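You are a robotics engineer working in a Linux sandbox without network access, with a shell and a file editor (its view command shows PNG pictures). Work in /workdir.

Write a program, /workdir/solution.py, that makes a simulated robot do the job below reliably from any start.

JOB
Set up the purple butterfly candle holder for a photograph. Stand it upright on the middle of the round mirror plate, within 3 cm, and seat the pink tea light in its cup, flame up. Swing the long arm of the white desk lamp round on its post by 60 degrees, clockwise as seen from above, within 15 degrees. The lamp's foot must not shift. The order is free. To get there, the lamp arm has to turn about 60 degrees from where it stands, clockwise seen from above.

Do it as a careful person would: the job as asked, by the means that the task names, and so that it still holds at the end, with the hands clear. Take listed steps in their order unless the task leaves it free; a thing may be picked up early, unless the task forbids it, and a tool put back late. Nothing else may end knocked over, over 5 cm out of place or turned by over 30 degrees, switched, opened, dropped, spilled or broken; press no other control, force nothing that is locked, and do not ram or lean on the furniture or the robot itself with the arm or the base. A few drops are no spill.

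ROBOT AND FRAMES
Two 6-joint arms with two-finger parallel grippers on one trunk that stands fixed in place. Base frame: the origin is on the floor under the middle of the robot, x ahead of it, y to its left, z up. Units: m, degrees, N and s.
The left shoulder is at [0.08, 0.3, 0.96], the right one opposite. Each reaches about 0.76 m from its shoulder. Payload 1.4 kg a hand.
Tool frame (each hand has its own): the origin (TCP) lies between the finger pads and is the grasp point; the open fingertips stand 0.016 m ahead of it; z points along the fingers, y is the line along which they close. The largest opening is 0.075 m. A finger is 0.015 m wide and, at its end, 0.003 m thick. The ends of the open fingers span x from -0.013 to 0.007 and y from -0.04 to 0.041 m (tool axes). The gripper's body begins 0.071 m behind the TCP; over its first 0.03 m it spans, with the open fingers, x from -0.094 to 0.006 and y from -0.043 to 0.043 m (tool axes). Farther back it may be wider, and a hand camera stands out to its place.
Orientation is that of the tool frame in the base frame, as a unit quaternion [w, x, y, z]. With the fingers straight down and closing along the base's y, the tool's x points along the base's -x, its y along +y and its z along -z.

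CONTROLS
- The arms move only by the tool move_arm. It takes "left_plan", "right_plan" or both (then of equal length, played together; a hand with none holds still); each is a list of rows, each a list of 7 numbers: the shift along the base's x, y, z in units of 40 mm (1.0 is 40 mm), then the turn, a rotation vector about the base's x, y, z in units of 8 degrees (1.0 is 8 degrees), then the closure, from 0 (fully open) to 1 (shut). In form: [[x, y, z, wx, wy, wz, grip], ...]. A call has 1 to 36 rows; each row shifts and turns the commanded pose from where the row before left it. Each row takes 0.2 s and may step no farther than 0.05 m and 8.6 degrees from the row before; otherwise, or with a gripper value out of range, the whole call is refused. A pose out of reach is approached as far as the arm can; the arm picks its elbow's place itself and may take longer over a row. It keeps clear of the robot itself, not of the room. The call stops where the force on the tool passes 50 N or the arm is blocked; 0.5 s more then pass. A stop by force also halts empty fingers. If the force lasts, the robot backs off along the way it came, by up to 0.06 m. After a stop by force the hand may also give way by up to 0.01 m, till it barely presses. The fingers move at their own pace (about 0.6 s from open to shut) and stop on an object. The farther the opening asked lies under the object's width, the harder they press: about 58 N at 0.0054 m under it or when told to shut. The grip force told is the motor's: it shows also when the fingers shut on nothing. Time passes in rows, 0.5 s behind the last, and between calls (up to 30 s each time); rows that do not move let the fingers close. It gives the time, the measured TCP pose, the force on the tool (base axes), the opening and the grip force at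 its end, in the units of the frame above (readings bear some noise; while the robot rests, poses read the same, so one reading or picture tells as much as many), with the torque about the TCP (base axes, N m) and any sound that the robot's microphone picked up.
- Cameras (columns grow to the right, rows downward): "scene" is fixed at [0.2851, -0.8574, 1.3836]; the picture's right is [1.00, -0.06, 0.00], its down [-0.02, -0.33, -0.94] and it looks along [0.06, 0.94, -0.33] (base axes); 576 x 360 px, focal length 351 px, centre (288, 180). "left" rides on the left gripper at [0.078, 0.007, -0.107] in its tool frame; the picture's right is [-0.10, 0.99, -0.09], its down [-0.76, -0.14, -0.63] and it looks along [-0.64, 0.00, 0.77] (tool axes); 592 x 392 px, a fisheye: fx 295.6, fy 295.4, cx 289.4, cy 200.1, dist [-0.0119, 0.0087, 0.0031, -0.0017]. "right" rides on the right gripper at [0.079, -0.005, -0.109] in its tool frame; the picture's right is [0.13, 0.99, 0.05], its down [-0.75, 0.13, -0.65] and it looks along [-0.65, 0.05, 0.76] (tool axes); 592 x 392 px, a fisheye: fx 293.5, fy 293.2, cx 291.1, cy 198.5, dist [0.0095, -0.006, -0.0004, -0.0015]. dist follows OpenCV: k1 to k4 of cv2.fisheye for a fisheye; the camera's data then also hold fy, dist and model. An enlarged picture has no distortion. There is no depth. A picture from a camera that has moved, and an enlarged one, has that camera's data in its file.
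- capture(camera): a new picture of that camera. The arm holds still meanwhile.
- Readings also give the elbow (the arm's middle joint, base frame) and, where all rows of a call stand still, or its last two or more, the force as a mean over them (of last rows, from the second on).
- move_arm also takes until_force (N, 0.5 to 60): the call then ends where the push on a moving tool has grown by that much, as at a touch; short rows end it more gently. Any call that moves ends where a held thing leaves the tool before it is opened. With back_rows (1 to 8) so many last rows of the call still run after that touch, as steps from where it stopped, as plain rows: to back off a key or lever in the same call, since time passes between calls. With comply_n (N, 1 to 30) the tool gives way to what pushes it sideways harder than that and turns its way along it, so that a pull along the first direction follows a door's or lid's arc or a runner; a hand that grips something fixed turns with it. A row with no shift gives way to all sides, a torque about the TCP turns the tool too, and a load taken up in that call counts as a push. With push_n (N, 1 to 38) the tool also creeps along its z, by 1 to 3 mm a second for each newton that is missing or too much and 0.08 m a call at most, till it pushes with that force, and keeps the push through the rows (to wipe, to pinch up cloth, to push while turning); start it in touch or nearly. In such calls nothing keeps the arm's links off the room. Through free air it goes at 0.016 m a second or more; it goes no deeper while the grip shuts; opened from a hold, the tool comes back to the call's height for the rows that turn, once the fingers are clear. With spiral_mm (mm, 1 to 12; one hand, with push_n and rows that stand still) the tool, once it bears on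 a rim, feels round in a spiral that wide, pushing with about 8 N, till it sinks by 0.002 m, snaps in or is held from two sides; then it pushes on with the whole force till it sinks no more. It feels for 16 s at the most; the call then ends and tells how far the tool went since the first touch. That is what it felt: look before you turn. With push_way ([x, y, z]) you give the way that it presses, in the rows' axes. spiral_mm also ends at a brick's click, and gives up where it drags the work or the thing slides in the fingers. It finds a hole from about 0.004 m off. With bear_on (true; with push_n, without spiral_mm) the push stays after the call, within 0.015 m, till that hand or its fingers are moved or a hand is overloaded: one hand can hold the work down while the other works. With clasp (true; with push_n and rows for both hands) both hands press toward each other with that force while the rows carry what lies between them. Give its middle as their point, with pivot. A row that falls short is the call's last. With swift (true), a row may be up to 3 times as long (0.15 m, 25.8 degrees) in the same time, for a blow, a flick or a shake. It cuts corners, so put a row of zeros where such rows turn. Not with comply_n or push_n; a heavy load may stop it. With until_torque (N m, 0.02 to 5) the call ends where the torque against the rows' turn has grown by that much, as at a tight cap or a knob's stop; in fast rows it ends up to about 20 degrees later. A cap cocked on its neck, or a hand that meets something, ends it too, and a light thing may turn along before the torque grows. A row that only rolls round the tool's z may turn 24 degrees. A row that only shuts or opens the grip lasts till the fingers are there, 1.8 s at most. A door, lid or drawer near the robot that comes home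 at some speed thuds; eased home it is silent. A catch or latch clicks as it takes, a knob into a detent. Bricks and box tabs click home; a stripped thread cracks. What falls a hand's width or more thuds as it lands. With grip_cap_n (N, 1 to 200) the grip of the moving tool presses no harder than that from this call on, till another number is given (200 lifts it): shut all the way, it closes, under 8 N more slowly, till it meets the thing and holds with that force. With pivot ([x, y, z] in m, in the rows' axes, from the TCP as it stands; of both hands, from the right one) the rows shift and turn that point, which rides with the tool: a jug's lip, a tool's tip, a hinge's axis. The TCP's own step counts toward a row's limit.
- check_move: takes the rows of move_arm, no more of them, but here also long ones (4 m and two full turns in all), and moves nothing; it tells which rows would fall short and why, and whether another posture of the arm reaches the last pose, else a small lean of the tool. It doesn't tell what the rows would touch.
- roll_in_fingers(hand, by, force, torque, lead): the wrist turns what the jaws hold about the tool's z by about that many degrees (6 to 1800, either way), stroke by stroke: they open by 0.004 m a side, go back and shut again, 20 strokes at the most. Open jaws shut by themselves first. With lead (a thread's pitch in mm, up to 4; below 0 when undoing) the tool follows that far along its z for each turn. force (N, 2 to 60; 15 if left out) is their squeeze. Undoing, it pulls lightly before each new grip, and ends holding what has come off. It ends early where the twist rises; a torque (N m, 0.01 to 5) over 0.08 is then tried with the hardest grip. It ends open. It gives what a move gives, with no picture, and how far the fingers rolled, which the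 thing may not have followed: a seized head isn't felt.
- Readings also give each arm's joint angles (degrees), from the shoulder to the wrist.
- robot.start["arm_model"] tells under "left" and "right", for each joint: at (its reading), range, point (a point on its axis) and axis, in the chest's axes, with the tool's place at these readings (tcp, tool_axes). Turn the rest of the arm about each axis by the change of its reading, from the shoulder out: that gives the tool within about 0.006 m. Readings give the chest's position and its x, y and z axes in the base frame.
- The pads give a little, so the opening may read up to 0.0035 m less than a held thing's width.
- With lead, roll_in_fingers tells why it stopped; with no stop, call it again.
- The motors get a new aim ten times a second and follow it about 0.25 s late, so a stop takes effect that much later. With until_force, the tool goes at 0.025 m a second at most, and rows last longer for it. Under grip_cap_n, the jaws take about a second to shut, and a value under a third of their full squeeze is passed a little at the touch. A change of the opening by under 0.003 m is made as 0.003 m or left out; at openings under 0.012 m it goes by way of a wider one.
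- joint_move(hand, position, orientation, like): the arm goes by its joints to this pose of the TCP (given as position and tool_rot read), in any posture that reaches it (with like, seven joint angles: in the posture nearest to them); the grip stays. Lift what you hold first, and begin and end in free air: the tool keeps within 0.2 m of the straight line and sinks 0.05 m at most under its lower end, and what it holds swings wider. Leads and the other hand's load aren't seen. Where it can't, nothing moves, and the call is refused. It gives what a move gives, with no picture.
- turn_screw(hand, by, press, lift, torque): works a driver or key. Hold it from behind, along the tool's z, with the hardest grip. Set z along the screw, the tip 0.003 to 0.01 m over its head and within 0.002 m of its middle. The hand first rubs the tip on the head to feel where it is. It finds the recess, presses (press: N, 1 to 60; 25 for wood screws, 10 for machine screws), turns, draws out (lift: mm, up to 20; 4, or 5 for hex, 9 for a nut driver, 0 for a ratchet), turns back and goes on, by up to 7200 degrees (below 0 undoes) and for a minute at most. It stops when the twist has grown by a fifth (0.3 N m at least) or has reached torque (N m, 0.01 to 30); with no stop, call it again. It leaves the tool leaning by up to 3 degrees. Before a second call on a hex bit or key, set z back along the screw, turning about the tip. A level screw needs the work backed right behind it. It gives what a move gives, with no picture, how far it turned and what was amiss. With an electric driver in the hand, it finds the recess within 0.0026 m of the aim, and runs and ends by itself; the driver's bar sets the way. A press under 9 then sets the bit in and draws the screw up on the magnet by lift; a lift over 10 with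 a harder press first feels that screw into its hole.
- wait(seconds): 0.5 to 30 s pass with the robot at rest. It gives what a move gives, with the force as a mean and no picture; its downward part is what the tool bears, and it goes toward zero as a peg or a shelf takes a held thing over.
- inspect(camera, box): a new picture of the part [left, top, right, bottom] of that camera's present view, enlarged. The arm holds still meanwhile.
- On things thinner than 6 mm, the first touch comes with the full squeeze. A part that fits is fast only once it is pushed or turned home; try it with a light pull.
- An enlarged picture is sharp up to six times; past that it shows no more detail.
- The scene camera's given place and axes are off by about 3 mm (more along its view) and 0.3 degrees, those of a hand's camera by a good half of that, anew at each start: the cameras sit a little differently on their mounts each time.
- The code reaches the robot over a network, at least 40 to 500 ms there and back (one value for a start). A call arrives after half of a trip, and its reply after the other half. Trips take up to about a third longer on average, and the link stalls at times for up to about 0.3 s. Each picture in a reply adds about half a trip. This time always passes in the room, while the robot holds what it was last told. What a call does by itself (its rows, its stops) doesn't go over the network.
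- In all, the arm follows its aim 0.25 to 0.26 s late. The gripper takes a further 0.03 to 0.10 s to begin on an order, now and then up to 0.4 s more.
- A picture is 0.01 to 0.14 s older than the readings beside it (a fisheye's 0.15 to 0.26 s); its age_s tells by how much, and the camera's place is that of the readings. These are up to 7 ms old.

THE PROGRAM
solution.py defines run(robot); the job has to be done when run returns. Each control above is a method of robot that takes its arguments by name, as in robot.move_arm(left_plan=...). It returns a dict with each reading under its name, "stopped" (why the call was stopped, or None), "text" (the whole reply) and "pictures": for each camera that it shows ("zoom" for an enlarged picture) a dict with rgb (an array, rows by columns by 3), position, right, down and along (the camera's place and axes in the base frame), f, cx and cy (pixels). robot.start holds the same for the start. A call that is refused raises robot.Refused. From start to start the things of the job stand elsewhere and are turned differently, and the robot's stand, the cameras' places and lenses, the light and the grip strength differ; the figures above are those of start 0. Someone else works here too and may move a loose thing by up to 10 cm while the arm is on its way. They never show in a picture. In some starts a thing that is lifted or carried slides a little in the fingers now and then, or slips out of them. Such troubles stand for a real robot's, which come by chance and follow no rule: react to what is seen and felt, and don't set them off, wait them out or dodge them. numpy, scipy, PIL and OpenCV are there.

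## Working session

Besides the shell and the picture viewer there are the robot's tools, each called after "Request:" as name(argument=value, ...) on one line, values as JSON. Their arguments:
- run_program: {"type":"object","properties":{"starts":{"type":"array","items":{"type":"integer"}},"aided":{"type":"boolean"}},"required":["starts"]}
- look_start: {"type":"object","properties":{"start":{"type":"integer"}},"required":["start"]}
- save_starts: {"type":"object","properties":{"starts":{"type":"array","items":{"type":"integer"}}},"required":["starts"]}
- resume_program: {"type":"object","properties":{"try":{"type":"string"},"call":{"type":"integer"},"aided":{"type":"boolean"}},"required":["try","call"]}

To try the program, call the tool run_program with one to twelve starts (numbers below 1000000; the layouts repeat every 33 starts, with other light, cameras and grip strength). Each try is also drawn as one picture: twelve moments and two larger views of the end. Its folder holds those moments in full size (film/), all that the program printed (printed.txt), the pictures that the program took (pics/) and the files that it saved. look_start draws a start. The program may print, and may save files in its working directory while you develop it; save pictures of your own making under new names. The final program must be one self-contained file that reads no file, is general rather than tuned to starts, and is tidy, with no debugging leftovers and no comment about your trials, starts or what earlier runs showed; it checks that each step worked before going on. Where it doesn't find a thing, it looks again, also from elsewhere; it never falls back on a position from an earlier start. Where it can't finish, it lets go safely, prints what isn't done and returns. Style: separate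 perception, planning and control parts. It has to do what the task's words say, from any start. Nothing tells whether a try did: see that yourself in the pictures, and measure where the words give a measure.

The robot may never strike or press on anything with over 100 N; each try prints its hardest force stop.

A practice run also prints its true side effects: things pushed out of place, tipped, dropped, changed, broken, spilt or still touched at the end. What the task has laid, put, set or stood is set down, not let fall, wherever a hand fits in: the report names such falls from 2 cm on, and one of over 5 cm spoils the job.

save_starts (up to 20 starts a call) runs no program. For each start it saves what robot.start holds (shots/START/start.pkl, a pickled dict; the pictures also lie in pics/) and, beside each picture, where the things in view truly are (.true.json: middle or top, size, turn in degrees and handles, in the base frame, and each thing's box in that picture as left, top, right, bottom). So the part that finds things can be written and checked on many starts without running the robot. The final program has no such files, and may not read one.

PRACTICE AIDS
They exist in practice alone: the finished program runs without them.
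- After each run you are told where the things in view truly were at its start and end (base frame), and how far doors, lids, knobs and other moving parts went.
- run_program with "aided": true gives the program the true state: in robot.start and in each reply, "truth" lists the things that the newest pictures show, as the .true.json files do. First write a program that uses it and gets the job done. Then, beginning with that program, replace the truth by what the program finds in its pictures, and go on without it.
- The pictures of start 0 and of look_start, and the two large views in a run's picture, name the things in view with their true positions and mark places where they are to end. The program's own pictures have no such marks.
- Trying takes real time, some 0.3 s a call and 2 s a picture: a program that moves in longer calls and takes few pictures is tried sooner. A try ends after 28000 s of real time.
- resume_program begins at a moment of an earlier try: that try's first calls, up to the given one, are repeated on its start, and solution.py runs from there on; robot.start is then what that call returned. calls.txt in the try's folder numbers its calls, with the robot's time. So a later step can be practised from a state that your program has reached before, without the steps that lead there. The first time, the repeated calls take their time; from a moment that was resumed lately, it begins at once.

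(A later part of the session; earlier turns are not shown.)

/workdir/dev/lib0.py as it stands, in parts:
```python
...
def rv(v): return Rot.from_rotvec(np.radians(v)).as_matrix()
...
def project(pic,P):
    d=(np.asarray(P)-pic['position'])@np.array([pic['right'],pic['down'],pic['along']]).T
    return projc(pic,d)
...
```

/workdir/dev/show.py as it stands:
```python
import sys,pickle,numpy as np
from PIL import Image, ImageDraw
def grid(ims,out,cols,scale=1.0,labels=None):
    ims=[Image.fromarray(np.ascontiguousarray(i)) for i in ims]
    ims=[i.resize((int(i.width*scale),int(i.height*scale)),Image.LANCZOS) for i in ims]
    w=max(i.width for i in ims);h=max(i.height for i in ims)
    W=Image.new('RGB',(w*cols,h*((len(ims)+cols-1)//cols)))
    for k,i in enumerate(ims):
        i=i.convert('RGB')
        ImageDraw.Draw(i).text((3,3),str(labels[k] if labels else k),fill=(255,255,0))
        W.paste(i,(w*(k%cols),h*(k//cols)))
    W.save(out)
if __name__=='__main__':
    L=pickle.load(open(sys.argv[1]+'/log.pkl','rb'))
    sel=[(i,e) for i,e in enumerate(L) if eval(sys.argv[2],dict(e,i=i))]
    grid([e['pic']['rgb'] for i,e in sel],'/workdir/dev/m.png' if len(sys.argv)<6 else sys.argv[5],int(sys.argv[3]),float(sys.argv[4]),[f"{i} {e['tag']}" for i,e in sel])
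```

View /workdir/dev/m.png

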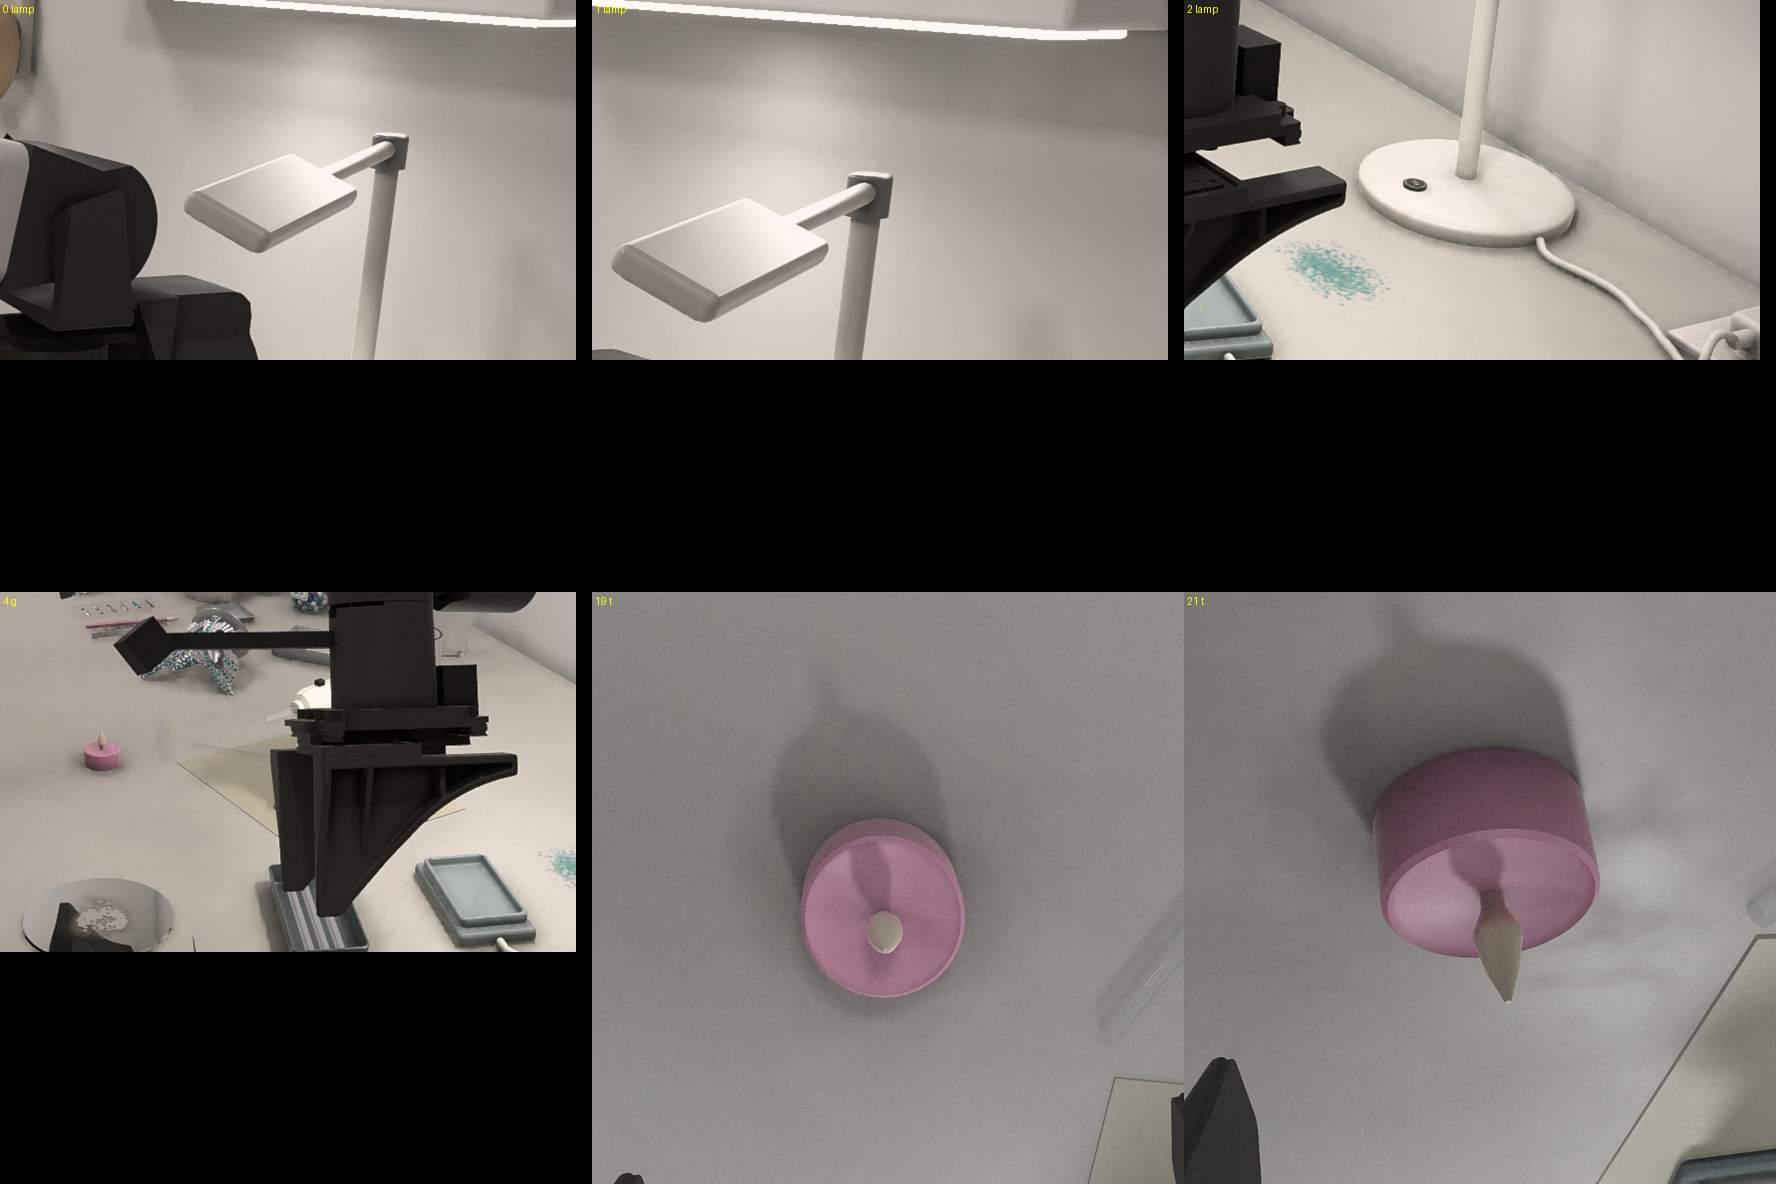

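```bash
cd /workdir; cat > dev/tri.py <<'E'
import sys,json,os; sys.path.insert(0,'dev')
from lib0 import *
from show import grid
np.set_printoptions(suppress=True,linewidth=200,precision=3)
def ray(p,u,v):
    d=p['along']+p['right']*(u-p['cx'])/p['f']+p['down']*(v-p['cy'])/p['f']; return p['position'],d/np.linalg.norm(d)
def tri(rs):
    A=sum(np.eye(3)-np.outer(d,d) for o,d in rs); b=sum((np.eye(3)-np.outer(d,d))@o for o,d in rs); return np.linalg.solve(A,b)
S=lambda s:pickle.load(open(f'shots/{s}/start.pkl','rb'))['pictures']['scene']
J=lambda f:{k:np.array(v) for k,v in json.load(open(f)).items()}
z=J('runs/003_start3/pics/003_zoom.json')
print('platform top',tri([ray(z,294.6,43),ray(S(8),348,291),ray(S(2),508,291)]),'bottom',tri([ray(z,294.6,127.7),ray(S(8),349,315),ray(S(2),503,316)]))
print('mast',tri([ray(S(3),189,232),ray(S(8),402,238),ray(S(0),150,260)]),tri([ray(S(3),190,22),ray(S(8),402,33),ray(S(2),410,47)]))
L=pickle.load(open('runs/005_start5/log.pkl','rb'))
def loc(pic,uv,piv,ang,dz):
    o,d=ray(pic,*uv); p=o+d*(piv[2]+dz-o[2])/d[2]; return rv([0,0,-ang])@(p-piv)
z=J('runs/003_start3/pics/005_zoom.json')
from scipy.optimize import least_squares
# head top corners + knuckle top in two starts
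obs=[(L[1]['pic'],np.array([0.91,0.049,1.177]),216.1,{'k':(277,175),'fl':(22,247),'fr':(125,298),'nr':(236,243),'nl':(156,199),'frb':(116,321)}),
     (z,np.array([0.722,0.602,1.173]),255.4,{'k':((1381-748)/1.3,(673-468)/1.3),'fl':((936-748)/1.3,(683-468)/1.3),'fr':((971-748)/1.3,(718-468)/1.3),'nr':((1206-748)/1.3,(704-468)/1.3),'nl':((1163-748)/1.3,(672-468)/1.3),'frb':((971-748)/1.3,(735-468)/1.3)})]
def res(v):
    r0,r1,w,zt,zb,zk=v[:6]; r=[]
    P={'k':[0,0,zk],'fl':[r1,-w,zt],'fr':[r1,w,zt],'nr':[r0,w,zt],'nl':[r0,-w,zt],'frb':[r1,w,zb]}
    for i,(pic,piv,a,K) in enumerate(obs):
        for n,uv in K.items(): r.append(project(pic,[piv+rv([0,0,a])@P[n]])[0]+v[6+2*i:8+2*i]-uv)
    r.append([(zt-.007)*1000]); return np.concatenate(r)
o=least_squares(res,[.18,.35,.04,.007,-.007,.01,0,0,0,0]); print(o.x,o.fun.round(1))
def seg(p,a,b):
    t=np.clip((p-a)@(b-a)/((b-a)@(b-a)),0,1); return np.linalg.norm(a+t*(b-a)-p)
D={}
for s in sorted(int(x) for x in os.listdir('shots')):
    T=D.setdefault(s%33,{})
    for c in ['scene','left','right']:
        for t in json.load(open(f'shots/{s}/pics/000_{c}.true.json'))['things']: T.setdefault(t['name'],{}).update(t)
pickle.dump(D,open('dev/layouts.pkl','wb'))
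for s,T in D.items():
    t=np.array(T['pink battery tea light']['centre'][:2]); m=np.array(T['mirror candle plate']['top'][:2])
    if 'glue gun switch' in T:
        g=np.array(T['glue gun switch']['centre'][:2]); ax=np.array(T['glue gun switch']['axis'][:2]); pts=[g+ax*k for k in np.linspace(-.07,.11,10)]
        print(s,'gun: T %.3f M %.3f path %.3f'%(min(np.linalg.norm(p-t) for p in pts),min(np.linalg.norm(p-m) for p in pts),min(seg(p,t,m) for p in pts)),'TM %.3f'%np.linalg.norm(t-m),'rear',pts[0], (rv([0,0,-T['silicone glue mat']['yaw']])[:2,:2]@(pts[0]-T['silicone glue mat']['centre'][:2]),T['silicone glue mat']['size']) if 'silicone glue mat' in T else '', T['mirror candle plate']['size'])
E
python3 dev/tri.py
```

```text
platform top [0.166 0.427 0.863] bottom [0.164 0.427 0.797]
mast [-0.045 -0.004  0.861] [-0.001  0.01   1.536]
[  0.172   0.354   0.021   0.005  -0.013   0.008 -11.858   8.6    -1.373  -3.766] [  1.5  -0.3   1.6  21.5  -1.5 -19.1   1.5 -19.8  -6.1  16.7   3.    1.   -0.1   0.8  -3.   10.    1.3 -10.6   3.   -9.   -1.1  10.1  -0.1  -1.3  -2.4]
0 gun: T 0.267 M 0.251 path 0.225 TM 0.254 rear [0.487 0.247] (array([ 0.049, -0.1  ]), [0.24, 0.19, 0.001]) [0.088, 0.088]
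1 gun: T 0.106 M 0.154 path 0.061 TM 0.228 rear [0.418 0.16 ] (array([ 0.05, -0.1 ]), [0.24, 0.19, 0.001]) [0.127, 0.127, 0.003]
2 gun: T 0.175 M 0.177 path 0.163 TM 0.131 rear [0.565 0.131] (array([ 0.049, -0.099]), [0.24, 0.19, 0.001]) [0.127, 0.127, 0.003]
3 gun: T 0.162 M 0.142 path 0.138 TM 0.117 rear [0.372 0.418] (array([ 0.05 , -0.098]), [0.24, 0.19, 0.001]) [0.127, 0.127, 0.003]
4 gun: T 0.093 M 0.209 path 0.088 TM 0.220 rear [0.543 0.131]  [0.088, 0.088]
5 gun: T 0.221 M 0.211 path 0.155 TM 0.301 rear [0.502 0.147] (array([ 0.051, -0.098]), [0.24, 0.19, 0.001]) [0.127, 0.127, 0.003]
7 gun: T 0.231 M 0.193 path 0.178 TM 0.220 rear [0.525 0.065] (array([ 0.049, -0.099]), [0.24, 0.19, 0.001]) [0.088, 0.088]
9 gun: T 0.162 M 0.286 path 0.162 TM 0.164 rear [0.496 0.159] (array([ 0.05 , -0.099]), [0.24, 0.19, 0.001]) [0.088, 0.088]
10 gun: T 0.097 M 0.276 path 0.097 TM 0.244 rear [0.489 0.201] (array([ 0.05 , -0.099]), [0.24, 0.19, 0.001]) [0.127, 0.127, 0.003]
11 gun: T 0.330 M 0.260 path 0.260 TM 0.176 rear [0.484 0.039] (array([ 0.05 , -0.099]), [0.24, 0.19, 0.001]) [0.088, 0.088]
12 gun: T 0.222 M 0.292 path 0.222 TM 0.189 rear [0.47  0.214] (array([ 0.05 , -0.099]), [0.24, 0.19, 0.001]) [0.088, 0.088]
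13 gun: T 0.327 M 0.308 path 0.292 TM 0.247 rear [0.593 0.131] (array([ 0.05 , -0.099]), [0.24, 0.19, 0.001]) [0.127, 0.127, 0.003]
14 gun: T 0.209 M 0.202 path 0.187 TM 0.172 rear [0.49 0.08] (array([ 0.05 , -0.099]), [0.24, 0.19, 0.001]) [0.088, 0.088]
15 gun: T 0.130 M 0.251 path 0.084 TM 0.335 rear [0.432 0.18 ] (array([ 0.05 , -0.098]), [0.24, 0.19, 0.001]) [0.127, 0.127, 0.003]
16 gun: T 0.186 M 0.184 path 0.150 TM 0.217 rear [0.429 0.109] (array([ 0.05 , -0.098]), [0.24, 0.19, 0.001]) [0.088, 0.088]
17 gun: T 0.221 M 0.315 path 0.221 TM 0.131 rear [0.502 0.252] (array([ 0.051, -0.098]), [0.24, 0.19, 0.001]) [0.088, 0.088]
18 gun: T 0.135 M 0.211 path 0.110 TM 0.259 rear [0.521 0.144]  [0.127, 0.127, 0.003]
19 gun: T 0.138 M 0.187 path 0.119 TM 0.214 rear [0.43  0.123] (array([ 0.05 , -0.098]), [0.24, 0.19, 0.001]) [0.088, 0.088]
20 gun: T 0.147 M 0.304 path 0.147 TM 0.259 rear [0.47  0.272] (array([ 0.048, -0.099]), [0.24, 0.19, 0.001]) [0.088, 0.088]
21 gun: T 0.235 M 0.183 path 0.120 TM 0.340 rear [0.469 0.107] (array([ 0.049, -0.099]), [0.24, 0.19, 0.001]) [0.088, 0.088]
22 gun: T 0.129 M 0.218 path 0.129 TM 0.163 rear [0.517 0.124] (array([ 0.051, -0.098]), [0.24, 0.19, 0.001]) [0.088, 0.088]
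23 gun: T 0.229 M 0.172 path 0.163 TM 0.215 rear [0.454 0.113] (array([ 0.049, -0.099]), [0.24, 0.19, 0.001]) [0.088, 0.088]
24 gun: T 0.170 M 0.274 path 0.170 TM 0.162 rear [0.413 0.324] (array([ 0.049, -0.098]), [0.24, 0.19, 0.001]) [0.127, 0.127, 0.003]
25 gun: T 0.274 M 0.232 path 0.232 TM 0.137 rear [0.479 0.118]  [0.088, 0.088]
26 gun: T 0.238 M 0.262 path 0.238 TM 0.115 rear [0.601 0.12 ] (array([ 0.05 , -0.098]), [0.24, 0.19, 0.001]) [0.127, 0.127, 0.003]
27 gun: T 0.132 M 0.252 path 0.132 TM 0.188 rear [0.523 0.06 ] (array([ 0.05 , -0.099]), [0.24, 0.19, 0.001]) [0.088, 0.088]
28 gun: T 0.144 M 0.276 path 0.144 TM 0.211 rear [0.548 0.226] (array([ 0.049, -0.1  ]), [0.24, 0.19, 0.001]) [0.127, 0.127, 0.003]
29 gun: T 0.188 M 0.176 path 0.156 TM 0.184 rear [0.478 0.196] (array([ 0.049, -0.098]), [0.24, 0.19, 0.001]) [0.127, 0.127, 0.003]
30 gun: T 0.214 M 0.124 path 0.124 TM 0.175 rear [0.497 0.127]  [0.127, 0.127, 0.003]
31 gun: T 0.189 M 0.210 path 0.168 TM 0.212 rear [0.503 0.051] (array([ 0.051, -0.098]), [0.24, 0.19, 0.001]) [0.088, 0.088]
```

```bash
cd /workdir; mkdir -p src; cat > src/10_base.py <<'E'
"""Set up the butterfly candle holder on the mirror, seat the tea light, swing the lamp's arm.

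The parts, in order: geometry and shapes, perception, planning, control, the job.
Poses are 4 x 4 matrices in the base frame; lengths are in metres and angles in degrees.
"""
import itertools
from dataclasses import dataclass

import cv2
import numpy as np
from scipy.optimize import least_squares
from scipy.spatial.transform import Rotation

# ======================================================================================
# Geometry
# ======================================================================================

UP = np.array([0.0, 0.0, 1.0])


def unit(v):
    return v / (np.linalg.norm(v, axis=-1, keepdims=True) + 1e-12)


def wrap(angle):
    return (angle + 180.0) % 360.0 - 180.0


def turn(rotvec):
    return cv2.Rodrigues(np.radians(np.asarray(rotvec, float)))[0]


def turn_between(start, end):
    """The rotation vector, in base axes, that takes one pose's orientation to another's."""
    return Rotation.from_matrix(end[:3, :3] @ start[:3, :3].T).as_rotvec(degrees=True)


def make_pose(position=(0, 0, 0), rotation=None, yaw=0.0):
    pose = np.eye(4)
    pose[:3, :3] = turn([0, 0, yaw]) if rotation is None else rotation
    pose[:3, 3] = position
    return pose


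def inverse(pose):
    return make_pose(-pose[:3, :3].T @ pose[:3, 3], pose[:3, :3].T)


def place(pose, points):
    return np.asarray(points, float) @ pose[:3, :3].T + pose[:3, 3]


def moved(pose, shift=(0, 0, 0), rotvec=(0, 0, 0)):
    """The pose shifted, and turned about its own origin, in base axes."""
    return make_pose(pose[:3, 3] + shift, turn(rotvec) @ pose[:3, :3])


def blend(start, end, part):
    return moved(start, part * (end[:3, 3] - start[:3, 3]), part * turn_between(start, end))


def bearing(v):
    return np.degrees(np.arctan2(v[1], v[0]))


def heading(angle):
    return np.array([np.cos(np.radians(angle)), np.sin(np.radians(angle)), 0.0])


def tilt_of(pose):
    return np.degrees(np.arccos(np.clip(pose[2, 2], -1, 1)))


def ring(radius, z, x=0.0, count=72):
    a = np.linspace(0, 2 * np.pi, count, endpoint=False)
    return np.c_[x + radius * np.cos(a), radius * np.sin(a), np.full(count, z)]


def resample(loop, spacing):
    """Evenly spaced points on a closed line."""
    closed = np.vstack([loop, loop[:1]])
    length = np.r_[0, np.cumsum(np.linalg.norm(np.diff(closed, axis=0), axis=1))]
    at = np.linspace(0, length[-1], max(8, int(length[-1] / spacing)), endpoint=False)
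    return np.stack([np.interp(at, length, column) for column in closed.T], axis=1)


E
cat > src/20_shapes.py <<'E'
# ======================================================================================
# Shapes of the things. Each has its origin in the middle of its underside and z up.
# ======================================================================================


@dataclass
class Shape:
    """Convex solids (point sets) and flat sheets (an outline, then its holes)."""
    solids: list
    sheets: list = ()
    hue: tuple = None       # range of its colour's hue
    spacing: float = 0.002  # between the points at which its outline is measured


DISC_RADIUS = 0.0425
CUP_X, CUP_FLOOR, CUP_RIM, CUP_RADIUS = 0.008, 0.004, 0.018, 0.0215
WING_ROOT, WING_SWEEP = -0.031, 24.0
WING_MM = (
    [(0, 3), (0, 61), (3, 60), (4.5, 55.5), (8, 62), (14, 70), (20, 78), (30, 89), (40, 97), (50, 102),
     (60, 106), (66, 107.5), (69, 107), (67, 103), (64, 100), (62, 93), (61.5, 80), (60, 68), (57, 58),
     (51, 49), (43, 45), (36, 41), (39, 36), (40, 29), (39, 22), (38, 19), (43, 16), (45, 10), (42, 4.5),
     (37, 3), (33, 5), (30, 10), (24, 8), (16, 4.5), (9, 7), (5, 3)],
    [(10, 57), (20, 70), (28, 78.5), (34, 81.5), (39, 81), (42, 74), (40, 67), (36.5, 64), (36, 57),
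     (34, 52), (28, 48.5), (22, 47.5), (13, 50), (22, 50.5), (28, 53), (30.5, 57), (30.5, 64), (31.5, 69),
     (30, 73), (27, 73), (20, 67)],
    [(8, 36.5), (10, 32), (14, 29), (20, 31), (22, 35), (19, 39), (14, 42.5), (20, 41.5), (25, 37),
     (27, 31), (26, 25), (21, 22.5), (18, 18.5), (13, 19), (10, 24)])


def wing(side):
    span = heading(side * (90 - WING_SWEEP))
    return [[WING_ROOT, 0, 0] + np.array(loop) / 1000 @ np.array([span, UP]) for loop in WING_MM]


# The holder's x points from the butterfly to the cup.
HOLDER = Shape(solids=[np.vstack([ring(DISC_RADIUS, 0), ring(DISC_RADIUS, 0.001)]),
                       np.vstack([ring(CUP_RADIUS, CUP_FLOOR, CUP_X), ring(CUP_RADIUS, CUP_RIM, CUP_X)])],
               sheets=[wing(1), wing(-1)], hue=(235, 300))

LIGHT_RADIUS, LIGHT_HEIGHT, FLAME_TIP = 0.019, 0.018, 0.037
LIGHT = Shape(solids=[np.vstack([ring(LIGHT_RADIUS - 0.001, 0), ring(LIGHT_RADIUS, 0.001),
                                 ring(LIGHT_RADIUS, LIGHT_HEIGHT - 0.0015),
                                 ring(LIGHT_RADIUS - 0.001, LIGHT_HEIGHT)])],
              hue=(305, 360), spacing=0.001)

MIRROR_RADIUS, MIRROR_HEIGHT = 0.0635, 0.003
MIRROR = Shape(solids=[np.vstack([ring(MIRROR_RADIUS, 0), ring(MIRROR_RADIUS, MIRROR_HEIGHT)])], spacing=0.003)


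E
cat > dev/col.py <<'E'
import sys,json,os; sys.path.insert(0,'dev')
from lib0 import *
np.set_printoptions(suppress=True,linewidth=200,precision=2)
D=pickle.load(open('dev/layouts.pkl','rb'))
def white(rgb):
    f=rgb.reshape(-1,3).astype(float); l=f.mean(1); ok=(l>np.percentile(l,55))&(f.max(1)<245); w=np.median(f[ok]/l[ok,None],0); return w
out={'H':[],'T':[],'mat':[],'desk':[]}
for s in sorted(int(x) for x in os.listdir('shots')):
    st=pickle.load(open(f'shots/{s}/start.pkl','rb')); T=D[s%33]
    for c,p in st['pictures'].items():
        w=white(p['rgb']); f=cv2.GaussianBlur(p['rgb'].astype(np.float32),(0,0),.7)/w.astype(np.float32); hsv=cv2.cvtColor(f,cv2.COLOR_RGB2HSV)
        z=T['pink battery tea light']['foot_top_z'][0]
        P={'H':np.r_[T['plain butterfly candle holder']['centre'][:2],z+.01],'T':np.r_[T['pink battery tea light']['centre'][:2],z+.003]}
        if 'silicone glue mat' in T: P['mat']=np.array(T['silicone glue mat']['centre'])+[0.03,.07,0]; P['desk']=P['mat']+[0,.1,0]
        for k,q in P.items():
            u,v=project(p,[q])[0].round().astype(int)
            if 3<u<570 and 3<v<355:
                x=cv2.cvtColor(np.median(f[v-2:v+3,u-2:u+3].reshape(-1,3),0)[None,None].astype(np.float32),cv2.COLOR_RGB2HSV)[0,0]
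                if k in'HT' and x[1]>.12 or k not in 'HT' and x[2]>70: out[k].append('%s%d:%d/%.2f/%d'%(c[0],s,*x))
for k,v in out.items(): print(k,' '.join(v))
E
python3 dev/col.py
```

```text
H s0:259/0.37/33 s1:259/0.55/34 r1:259/0.37/43 s2:258/0.47/49 r2:255/0.32/75 s3:259/0.39/66 r3:254/0.33/63 l3:258/0.40/72 s4:258/0.36/49 r4:256/0.34/61 s5:256/0.36/59 r5:259/0.31/68 s6:263/0.47/37 s7:264/0.58/25 s8:262/0.39/34 r8:256/0.37/63 s9:253/0.37/62 r9:255/0.38/77 s10:261/0.44/41 s11:256/0.33/71 r11:260/0.27/75 s12:261/0.41/57 r12:257/0.32/71 s13:259/0.38/71 l13:256/0.37/96 s14:258/0.31/61 r14:257/0.31/67 s15:259/0.50/37 r15:260/0.23/98 s16:260/0.60/30 s17:263/0.38/65 r17:258/0.35/70 s18:258/0.39/58 r18:259/0.36/53 l18:257/0.42/42 s19:257/0.35/58 r19:248/0.18/117 s20:261/0.47/39 s21:260/0.38/67 r21:253/0.27/70 l21:337/0.39/0 s22:255/0.37/58 r22:257/0.30/71 s23:259/0.41/45 s24:256/0.46/41 r24:251/0.24/87 s25:257/0.32/64 s26:259/0.40/57 r26:257/0.36/65 s27:257/0.38/40 s28:263/0.38/50 r28:262/0.32/55 s29:260/0.36/64 r29:256/0.17/83 s30:260/0.43/45 r30:257/0.20/101 s31:262/0.50/30 s32:257/0.49/42 s33:259/0.43/44 s34:258/0.35/64 r34:259/0.32/20 s35:262/0.31/68 r35:260/0.27/68 s36:257/0.34/61 r36:252/0.29/71 l36:257/0.40/67 s66:255/0.40/40 s99:254/0.32/63 r99:257/0.49/46
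T s0:350/0.13/94 s1:340/0.26/94 l1:24/0.15/172 s2:347/0.24/92 l2:342/0.25/181 s3:335/0.27/97 s4:334/0.26/113 s5:341/0.22/124 l5:340/0.23/134 s6:333/0.27/156 l6:338/0.25/184 s7:342/0.30/101 l7:333/0.24/180 s8:344/0.29/96 s9:333/0.21/122 l9:324/0.25/218 s10:341/0.30/87 l10:356/0.16/120 s11:346/0.28/108 s12:336/0.33/112 s13:332/0.26/192 s14:336/0.26/139 l14:330/0.27/143 s15:337/0.28/104 l15:334/0.30/153 s16:338/0.26/111 l16:334/0.28/166 s17:339/0.21/130 l17:325/0.24/197 s18:355/0.16/95 l18:336/0.27/148 s19:340/0.33/121 l19:330/0.28/195 s20:335/0.27/172 l20:338/0.28/156 s21:345/0.28/99 l21:356/0.22/192 s22:341/0.26/98 l22:336/0.24/178 s23:338/0.27/169 s24:339/0.28/103 s25:330/0.25/144 l25:282/0.68/0 s26:338/0.29/131 l26:329/0.25/180 s27:333/0.25/130 l27:324/0.22/184 s28:348/0.26/168 l28:337/0.27/199 s29:342/0.26/151 l29:337/0.26/173 s30:340/0.27/170 l30:331/0.31/157 s31:349/0.26/113 l31:334/0.22/155 s32:333/0.29/127 l32:328/0.23/187 s33:341/0.24/163 s34:345/0.20/138 l34:22/0.13/178 s35:335/0.22/228 l35:340/0.26/166 s36:340/0.23/117 s66:341/0.25/95 s99:342/0.21/108
mat l0:52/0.10/140 s1:53/0.09/156 r1:143/0.03/118 l1:56/0.10/160 r2:47/0.12/145 l2:51/0.10/139 s3:53/0.08/177 l3:65/0.07/183 s5:63/0.04/225 l5:53/0.08/158 s6:58/0.10/135 r6:62/0.10/201 l6:62/0.10/168 s7:59/0.09/137 r7:63/0.11/129 l7:62/0.09/153 s8:62/0.08/161 r8:64/0.09/167 l8:62/0.08/169 r9:44/0.02/210 l9:45/0.06/181 s10:54/0.14/141 r10:44/0.05/197 l10:54/0.08/142 r11:195/0.08/129 l11:55/0.08/78 s13:53/0.09/190 r13:65/0.09/158 l13:56/0.08/136 s14:106/0.03/181 r14:129/0.02/177 s15:51/0.10/143 l15:52/0.08/148 s16:56/0.09/162 l16:50/0.09/142 s17:53/0.07/160 r17:45/0.08/136 l17:45/0.06/188 s19:53/0.06/183 r19:42/0.03/152 l19:55/0.05/188 s20:62/0.08/157 r20:73/0.03/176 l20:66/0.08/143 s21:53/0.08/146 r21:47/0.04/152 l21:69/0.09/194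 s22:54/0.12/150 r22:176/0.04/122 l22:51/0.10/141 s23:57/0.08/160 l23:57/0.09/157 s24:62/0.09/155 s26:61/0.08/168 r26:58/0.08/175 l26:60/0.06/154 r27:51/0.10/154 l27:49/0.08/170 s28:58/0.09/166 r28:117/0.02/152 l28:61/0.08/163 s29:53/0.11/182 r29:57/0.10/160 l29:52/0.12/174 r31:56/0.07/173 l31:59/0.08/132 l32:62/0.06/166 s33:57/0.12/157 l33:52/0.10/141 s34:54/0.10/159 l34:65/0.08/159 s35:61/0.10/213 r35:54/0.09/143 l35:55/0.10/150 s36:56/0.07/174 s66:52/0.11/142 l66:55/0.10/146 r99:60/0.02/187 l99:57/0.07/153
desk s1:34/0.02/224 l1:27/0.01/212 r2:110/0.00/171 l2:140/0.01/157 s3:340/0.01/187 s5:43/0.02/172 s6:316/0.00/141 s7:282/0.00/166 r7:59/0.03/150 l7:95/0.00/163 s8:45/0.01/185 l8:206/0.01/177 s9:141/0.02/200 r9:240/0.00/192 l9:209/0.02/208 s10:58/0.03/158 r10:53/0.08/155 l10:290/0.00/145 r11:48/0.08/151 l11:209/0.00/157 l12:222/0.01/219 s13:25/0.01/157 s14:47/0.03/172 l14:298/0.01/138 s15:41/0.02/193 s16:76/0.03/204 l16:24/0.00/158 s17:38/0.04/185 l17:300/0.00/171 r19:335/0.01/136 l19:257/0.01/159 s20:301/0.01/184 r20:58/0.06/154 s21:273/0.02/202 r21:60/0.11/124 l21:208/0.01/217 l22:90/0.01/156 s23:323/0.01/159 l23:165/0.00/159 l24:248/0.01/155 s26:71/0.02/181 r26:65/0.02/201 l26:1/0.00/130 s27:126/0.02/181 l27:206/0.01/171 s28:31/0.01/166 s29:44/0.02/182 r29:95/0.06/128 l29:64/0.01/165 s31:57/0.03/131 r31:92/0.00/169 l31:16/0.00/126 s33:44/0.02/214 s34:28/0.04/184 s35:99/0.02/214 r35:108/0.01/160 l35:40/0.02/94 s36:108/0.01/185 s66:47/0.05/199 r99:194/0.05/130
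```

```bash
cd /workdir; sed -i 's/hue=(235, 300)/hue=258/; s/hue=(305, 360)/hue=335/; s/    hue: tuple = None       # range of its colour.s hue/    hue: float = None       # of its colour, if it has one/' src/20_shapes.py
cat >> src/20_shapes.py <<'E'
def box(x, y, z):
    return np.array(list(itertools.product(x, y, z)), float)


FINGERTIP = 0.016


def hand_shape(opening):
    """Fingers, body and camera of a hand, in its tool frame."""
    def section(side, z, front, back, thickness):
        return box((front, back), (side * opening / 2, side * (opening / 2 + thickness)), (z,))

    levels = [(FINGERTIP, 0.004, -0.004, 0.003), (-0.012, 0.005, -0.029, 0.009),
              (-0.038, 0.006, -0.056, 0.016), (-0.054, 0.006, -0.094, 0.020), (-0.072, 0.006, -0.094, 0.022)]
    fingers = [np.vstack([section(side, *a), section(side, *b)])
               for side in (1, -1) for a, b in zip(levels, levels[1:])]
    return Shape(fingers + [box((0.006, -0.094), (-0.043, 0.043), (-0.071, -0.101))], spacing=0.006)


E
cat > src/30_perception.py <<'E'
# ======================================================================================
# Perception
# ======================================================================================


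def white_of(rgb):
    """A picture's colour cast, taken from its brighter half: the desk and the walls."""
    pixels = rgb.reshape(-1, 3)[::7].astype(float)
    level = pixels.mean(axis=1)
    bright = (level >= np.percentile(level, 55)) & (pixels.max(axis=1) < 245) & (level > 10)
    return np.median(pixels[bright] / level[bright, None], axis=0) if bright.any() else np.ones(3)


def sample(image, pixels):
    pixels = np.asarray(pixels, np.float32)
    return cv2.remap(image, pixels[..., 0], pixels[..., 1], cv2.INTER_CUBIC, borderMode=cv2.BORDER_REPLICATE)


class View:
    """A white-balanced picture with its camera. `hidden` marks pixels that the robot itself covers."""

    def __init__(self, picture, white=None):
        axes = np.array([picture["right"], picture["down"], picture["along"]], float).T
        self.pose = make_pose(picture["position"], Rotation.from_matrix(axes).as_matrix())
        self.focal = np.array([picture["f"], picture.get("fy", picture["f"])], float)
        self.centre = np.array([picture["cx"], picture["cy"]], float) - 0.5
        self.dist = np.array(picture["dist"]) if picture.get("model") == "fisheye" else None
        rgb = np.asarray(picture["rgb"])
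        self.white = white_of(rgb) if white is None else white
        self.colour = cv2.GaussianBlur((rgb / self.white).astype(np.float32), (0, 0), 0.8)
        self.size = np.array(rgb.shape[1::-1])
        self.hidden = np.zeros(rgb.shape[:2], bool)
        self._tints = {}

    @property
    def position(self):
        return self.pose[:3, 3]

    def _distort(self, angle):
        return angle * np.polyval(np.r_[self.dist[::-1], 1.0], angle ** 2)

    def project(self, points):
        local = (np.asarray(points, float) - self.position) @ self.pose[:3, :3]
        across, depth = local[..., :2], local[..., 2:]
        if self.dist is None:
            return self.centre + self.focal * across / np.maximum(depth, 0.005)
        angle = np.arctan2(np.linalg.norm(across, axis=-1, keepdims=True), depth)
        return self.centre + self.focal * unit(across) * self._distort(np.minimum(angle, 1.6))

    def rays(self, pixels):
        across = (np.asarray(pixels, float) - self.centre) / self.focal
        radius = np.linalg.norm(across, axis=-1, keepdims=True)
        if self.dist is None:
            angle = np.arctan(radius)
        else:
            angles = np.linspace(0, 1.6, 400)
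            angle = np.interp(radius, self._distort(angles), angles)
        return np.concatenate([unit(across) * np.sin(angle), np.cos(angle)], axis=-1) @ self.pose[:3, :3].T

    def on_level(self, pixels, z):
        """Where the rays of these pixels meet the level plane at height z."""
        rays = self.rays(pixels)
        return self.position + rays * (z - self.position[2]) / np.minimum(rays[..., 2:], -1e-3)

    def pixels_per_metre(self, point):
        steps = self.project(point + 0.001 * np.vstack([np.zeros(3), self.pose[:3, :2].T]))
        return max(1000 * np.linalg.norm(steps[1:] - steps[0], axis=1).mean(), 1.0)

    def lookup(self, mask, pixels):
        u, v = np.moveaxis(np.clip(np.round(pixels), 0, self.size - 1).astype(int), -1, 0)
        return mask[v, u]

    def shows(self, pixels):
        inside = ((pixels >= 1) & (pixels <= self.size - 2)).all(axis=-1)
        return inside & ~self.lookup(self.hidden, pixels)

    def tint(self, hue):
        """How clearly each pixel has this hue, from 0 to 1."""
        if hue not in self._tints:
            h, s, v = cv2.split(cv2.cvtColor(self.colour, cv2.COLOR_RGB2HSV))
            strength = np.clip(s * v / (v + 12) / 0.17, 0, 1)
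            self._tints[hue] = strength * np.clip((34 - np.abs(wrap(h - hue))) / 12, 0, 1)
        return self._tints[hue]

    def hide(self, shape, pose, margin):
        grow = max(1, int(margin * self.pixels_per_metre(pose[:3, 3])))
        self.hidden |= cv2.distanceTransform(1 - silhouette(shape, pose, self), cv2.DIST_L2, 3) <= min(grow, 40)


def outlines(shape, pose, view):
    """For each part of the shape, its closed outlines as the view sees it, in the shape's frame."""
    parts = []
    for solid in shape.solids:
        hull = cv2.convexHull(view.project(place(pose, solid)).astype(np.float32), returnPoints=False)
        parts.append([solid[hull.ravel()]])
    return [[resample(loop, shape.spacing) for loop in loops] for loops in parts + list(shape.sheets)]


def silhouette(shape, pose, view, shrink=1, parts=None):
    mask = np.zeros(view.size[::-1] // shrink, np.uint8)
    for loops in parts or outlines(shape, pose, view):
        pixels = [np.clip((view.project(place(pose, loop)) + 0.5) / shrink - 0.5, -1e4, 1e4) for loop in loops]
        cv2.fillPoly(mask, [np.round(16 * p).astype(np.int32) for p in pixels], 1, shift=4)
    return mask


def contour(shape, pose, view):
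    """The visible points of the silhouette's border: in the shape's frame, in pixels, and outward normals."""
    parts = outlines(shape, pose, view)
    mask = silhouette(shape, pose, view, parts=parts).astype(int)
    loops = [loop for part in parts for loop in part]
    lines = [view.project(place(pose, loop)) for loop in loops]
    along = np.vstack([np.roll(line, -1, axis=0) - np.roll(line, 1, axis=0) for line in lines])
    points, pixels, normals = np.vstack(loops), np.vstack(lines), unit(along[:, ::-1] * [1, -1])
    outward = view.lookup(mask, pixels - 2 * normals) - view.lookup(mask, pixels + 2 * normals)
    keep = (outward != 0) & view.shows(pixels)
    return points[keep], pixels[keep], (normals * outward[:, None])[keep]


def find_edges(view, pixels, normals, reach, hue):
    """Along each normal, the best edge within reach: its offset in pixels and whether there is one."""
    step = 0.5 if reach < 12 else 1.0
    span = int(3 / step)
    count = int(reach / step) + span
    offsets = np.arange(-count, count + 1) * step
    line = pixels[:, None] + offsets[:, None] * normals[:, None]
    slope = np.linalg.norm(np.gradient(sample(view.colour, line), step, axis=1), axis=2)
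    peak = (slope >= np.roll(slope, 1, axis=1)) & (slope > np.roll(slope, -1, axis=1))
    score = slope / (slope + 8) * peak * view.shows(line) * (np.abs(offsets) <= reach)
    if hue is not None:
        total = np.cumsum(sample(view.tint(hue), line), axis=1)
        score *= (2 * total - np.roll(total, span, axis=1) - np.roll(total, -span, axis=1)) / span
    rows = np.arange(len(pixels))
    best = np.clip(np.argmax(score * (1 - 0.5 * np.abs(offsets) / reach), axis=1), 1, len(offsets) - 2)
    before, top, after = (slope[rows, best + k] for k in (-1, 0, 1))
    fraction = np.clip(0.5 * (after - before) / np.maximum(2 * top - before - after, 1e-6), -1, 1)
    return offsets[best] + step * fraction, score[rows, best] > 0.2


@dataclass
class Fit:
    pose: np.ndarray
    support: float  # the share of the visible outline that lies on an edge
    length: float   # of the outline that does


def fit_outline(shape, views, guess, reach=0.008, tilt=4.0, lift=0.02):
    """Refine a pose until the shape's outline lies on the edges in the views.

    `reach` is how far off the outline may be at first; `tilt` and `lift` are how uncertain
    the guess is about being level and about its height.
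    """
    doubt = np.array([0.05, 0.05, lift, tilt, tilt, 20.0])
    change = np.zeros(6)

    def pose_at(x):
        return moved(guess, (x * doubt)[:3], (x * doubt)[3:])

    def match(limit):
        pose, matches, visible = pose_at(change), [], 0
        for view in views:
            points, pixels, normals = contour(shape, pose, view)
            if len(points):
                scale = view.pixels_per_metre(pose[:3, 3])
                offset, found = find_edges(view, pixels, normals, np.clip(limit * scale, 2.0, 60.0), shape.hue)
                edges = pixels + offset[:, None] * normals
                matches.append((view, points[found], edges[found], normals[found], max(0.5, limit * scale / 4)))
                visible += len(points)
        return matches, visible

    def misfit(x, matches):
        pose = pose_at(x)
        return np.concatenate([np.zeros(0)] + [((view.project(place(pose, points)) - edges) * normals).sum(axis=1) / noise
                                               for view, points, edges, normals, noise in matches])

    limit = reach
    for _ in range(9):
        matches, visible = match(limit)
        for _ in range(3):
            error = misfit(change, matches)
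            slopes = np.stack([misfit(change + 1e-3 * e, matches) - error for e in np.eye(6)], axis=1) / 1e-3
            weighted = slopes.T * 0.25 / (1 + error ** 2)
            change = change - np.linalg.solve(weighted @ slopes + np.eye(6), weighted @ error + change)
        limit = max(0.65 * limit, 0.001)
    matches, visible = match(0.0015)
    agreeing = int((np.abs(misfit(change, matches)) < 2.5).sum())
    return Fit(pose_at(change), agreeing / max(visible, 1), agreeing * shape.spacing / len(views))


def overlap(shape, pose, view):
    """Intersection over union of the silhouette and the pixels near it that have the shape's colour."""
    mask = silhouette(shape, pose, view)
    near = cv2.distanceTransform(1 - mask, cv2.DIST_L2, 3) < 0.012 * view.pixels_per_metre(pose[:3, 3])
    seen = (view.tint(shape.hue) > 0.45) & near & ~view.hidden
    mask = (mask > 0) & ~view.hidden
    return (mask & seen).sum() / max((mask | seen).sum(), 1)


def coloured_patches(view, hue, z, areas):
    """Patches of a hue whose area, were they at height z, lies within `areas`: (place, mask), largest first."""
    mask = ((view.tint(hue) > 0.6) & ~view.hidden).astype(np.uint8)
    mask = cv2.morphologyEx(mask, cv2.MORPH_OPEN, np.ones((2, 2), np.uint8))
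    count, labels, stats, _ = cv2.connectedComponentsWithStats(cv2.dilate(mask, np.ones((7, 7), np.uint8)))
    patches = []
    for label in 1 + np.argsort(-stats[1:, cv2.CC_STAT_AREA])[:8]:
        patch = (labels == label) & (mask > 0)
        spot = view.on_level(np.argwhere(patch).mean(axis=0)[::-1], z)
        if within_reach(spot) and areas[0] < patch.sum() / view.pixels_per_metre(spot) ** 2 < areas[1]:
            patches.append((spot, patch))
    return patches


def within_reach(spot):
    return 0.08 < spot[0] < 0.75 and abs(spot[1]) < 0.7


def slide_onto(shape, pose, view, patch):
    """Shift a pose over the desk until its silhouette covers the patch best. Gives the score and the pose."""
    shrink = int(np.clip(view.pixels_per_metre(pose[:3, 3]) * 0.003, 1, 12))
    size = tuple(int(n) for n in view.size // shrink)
    gain = cv2.resize(np.where(patch, 1.0, -0.6 * ~view.hidden).astype(np.float32), size, interpolation=cv2.INTER_AREA)
    score, pad = -np.inf, 14
    for _ in range(3):
        mask = silhouette(shape, pose, view, shrink)
        left, top, width, height = cv2.boundingRect(mask)
        if width == 0:
            break
        window = np.pad(gain, pad)[top:top + height + 2 * pad, left:left + width + 2 * pad]
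        scores = cv2.matchTemplate(window, mask[top:top + height, left:left + width].astype(np.float32), cv2.TM_CCORR)
        _, score, _, best = cv2.minMaxLoc(scores)
        middle = place(pose, [0, 0, 0.03])
        shifted = view.on_level(view.project(middle) + shrink * (np.array(best) - pad), middle[2])
        pose = moved(pose, np.clip(shifted - middle, -0.08, 0.08))
    return score * shrink ** 2 / patch.sum(), pose


def find_holder(views, z):
    """Search the first view for the holder standing at about height z, and refine it in all the views."""
    view, best = views[0], None
    for spot, patch in coloured_patches(view, HOLDER.hue, z + 0.03, (0.0012, 0.06))[:2]:
        starts = [slide_onto(HOLDER, make_pose([*spot[:2], z], yaw=yaw), view, patch) for yaw in range(0, 360, 15)]
        for _, guess in sorted(starts, key=lambda start: -start[0])[:3]:
            fit = fit_outline(HOLDER, views, guess)
            if best is None or fit.support * fit.length > best.support * best.length:
                best = fit
    return best if best and best.support > 0.5 and best.length > 0.15 else None


E
cat > dev/P.py <<'E'
import glob,pickle,sys,time,json,os
sys.path.insert(0,'/workdir/dev')
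from show import grid
exec(compile(''.join(open(f).read() for f in sorted(glob.glob('/workdir/src/*.py'))),'/workdir/dev/all.py','exec'))
open('/workdir/dev/all.py','w').write(''.join(open(f).read() for f in sorted(glob.glob('/workdir/src/*.py'))))
np.set_printoptions(suppress=True,linewidth=200,precision=3)
def tcp_of(read,h):
    q=read[h+'_tool_rot']; return make_pose(read[h+'_position'],Rotation.from_quat([*q[1:],q[0]]).as_matrix())
def view_of(e,white=None):
    v=View(e['pic'],white)
    if e['cam']!='scene': v.hide(hand_shape(e['read'][e['cam']+'_width']),tcp_of(e['read'],e['cam']),0.002)
    return v
def draw(view,items,hid=True,gamma=1):
    im=(255*(np.clip(view.colour,0,255)/255)**gamma).astype(np.uint8)
    if hid:
        e=view.hidden.astype(np.uint8); im[(e-cv2.erode(e,np.ones((3,3),np.uint8)))>0]=(255,0,0)
    for sh,pose in items:
        _,px,n=contour(sh,pose,view)
        for u,v in np.round(px).astype(int): im[v,u]=(0,255,0)
    return im
E
cat > dev/t1.py <<'E'
from P import *
L=pickle.load(open('/workdir/runs/004_start34/log.pkl','rb'))
true=make_pose([0.374,-0.095,0.764],yaw=14); ims=[]
for i in range(0,27,3):
    a=view_of(L[i]); z=view_of(L[i+1],a.white); tcp=tcp_of(L[i]['read'],'right')
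    for vs in ([a],[z]):
        t=time.time(); f=find_holder(vs,0.76)
        if f is None: print(i,None); continue
        tt=true@inverse(f.pose)@tcp
        print(i,'%.1fs sup %.2f len %.2f'%(time.time()-t,f.support,f.length),turn_between(tcp,tt).round(1),((tt-tcp)[:3,3]*1000).round(1),'rel',(place(inverse(tcp)@f.pose,[CUP_X,0,CUP_RIM])*1000).round(1))
        if i in (0,6,18): ims.append(draw(vs[0],[(HOLDER,f.pose)]))
grid(ims[::2]+ims[1::2],'/workdir/dev/m.png',3,1)
E
cd dev; python3 t1.py
```

```text
0 0.3s sup 0.97 len 0.51 [-0.1 -3.5  5. ] [-1.1  6.4  0.4] rel [-44.1  -5.3 154.6]
0 0.2s sup 0.93 len 0.50 [-0.2 -3.5  4.9] [-1.1  6.4  0. ] rel [-44.   -5.  154.2]
3 0.3s sup 0.93 len 0.48 [-0.4 -3.6  4.7] [-0.5  6.5  1.7] rel [-27.5  -5.  138.6]
3 0.2s sup 0.88 len 0.48 [-0.3 -3.6  4.8] [-0.4  6.3  1.2] rel [-27.4  -4.8 138.1]
6 0.3s sup 0.87 len 0.45 [ 0.7 -3.1  6.4] [2.9 4.5 2.3] rel [-28.6  -1.1 134.1]
6 0.2s sup 0.93 len 0.49 [ 0.1 -3.4  5.7] [2.  5.9 2.6] rel [-28.7  -0.9 134.2]
9 0.3s sup 0.90 len 0.58 [-0.  -3.6  5.4] [1.2 8.3 4.4] rel [-28.8   1.2 131.8]
9 0.2s sup 0.87 len 0.64 [-0.  -3.7  5.4] [1.2 8.4 4. ] rel [-28.9   1.4 131.4]
12 0.3s sup 0.95 len 0.75 [-0.1 -4.   5.4] [-0.4  9.9  5.5] rel [-30.    5.2 133.4]
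12 0.3s sup 0.95 len 0.85 [-0.1 -3.9  5.4] [-0.2 10.   5.3] rel [-29.9   5.3 133.2]
15 0.3s sup 0.83 len 0.54 [-1.9 -5.1  4.9] [2.1 3.1 4.6] rel [-42.5  -4.5 164.9]
15 0.2s sup 0.84 len 0.57 [-1.6 -5.2  4.6] [1.6 2.9 3.2] rel [-42.4  -4.5 164. ]
18 0.3s sup 0.97 len 0.66 [-0.8 -2.3  4.1] [-1.2  8.1  7.5] rel [-44.1 -14.4 192.3]
18 0.2s sup 0.95 len 0.74 [-0.9 -2.1  4.2] [-0.   7.9  7.1] rel [-43.9 -14.  191.2]
21 0.3s sup 0.81 len 0.45 [-1.  -3.1  3.6] [-0.5 10.8  2. ] rel [-36.5  -4.4 137.8]
21 0.2s sup 0.80 len 0.40 [-0.8 -3.3  4. ] [-1.2  9.6  1.3] rel [-36.4  -4.  137.1]
24 0.3s sup 0.88 len 0.50 [-0.7 -3.5  4.8] [-1.1  9.5  2.5] rel [-38.4  -3.6 134.6]
24 0.2s sup 0.90 len 0.55 [-0.6 -3.5  4.7] [-1.3  9.1  1.7] rel [-38.2  -3.4 133.7]
```

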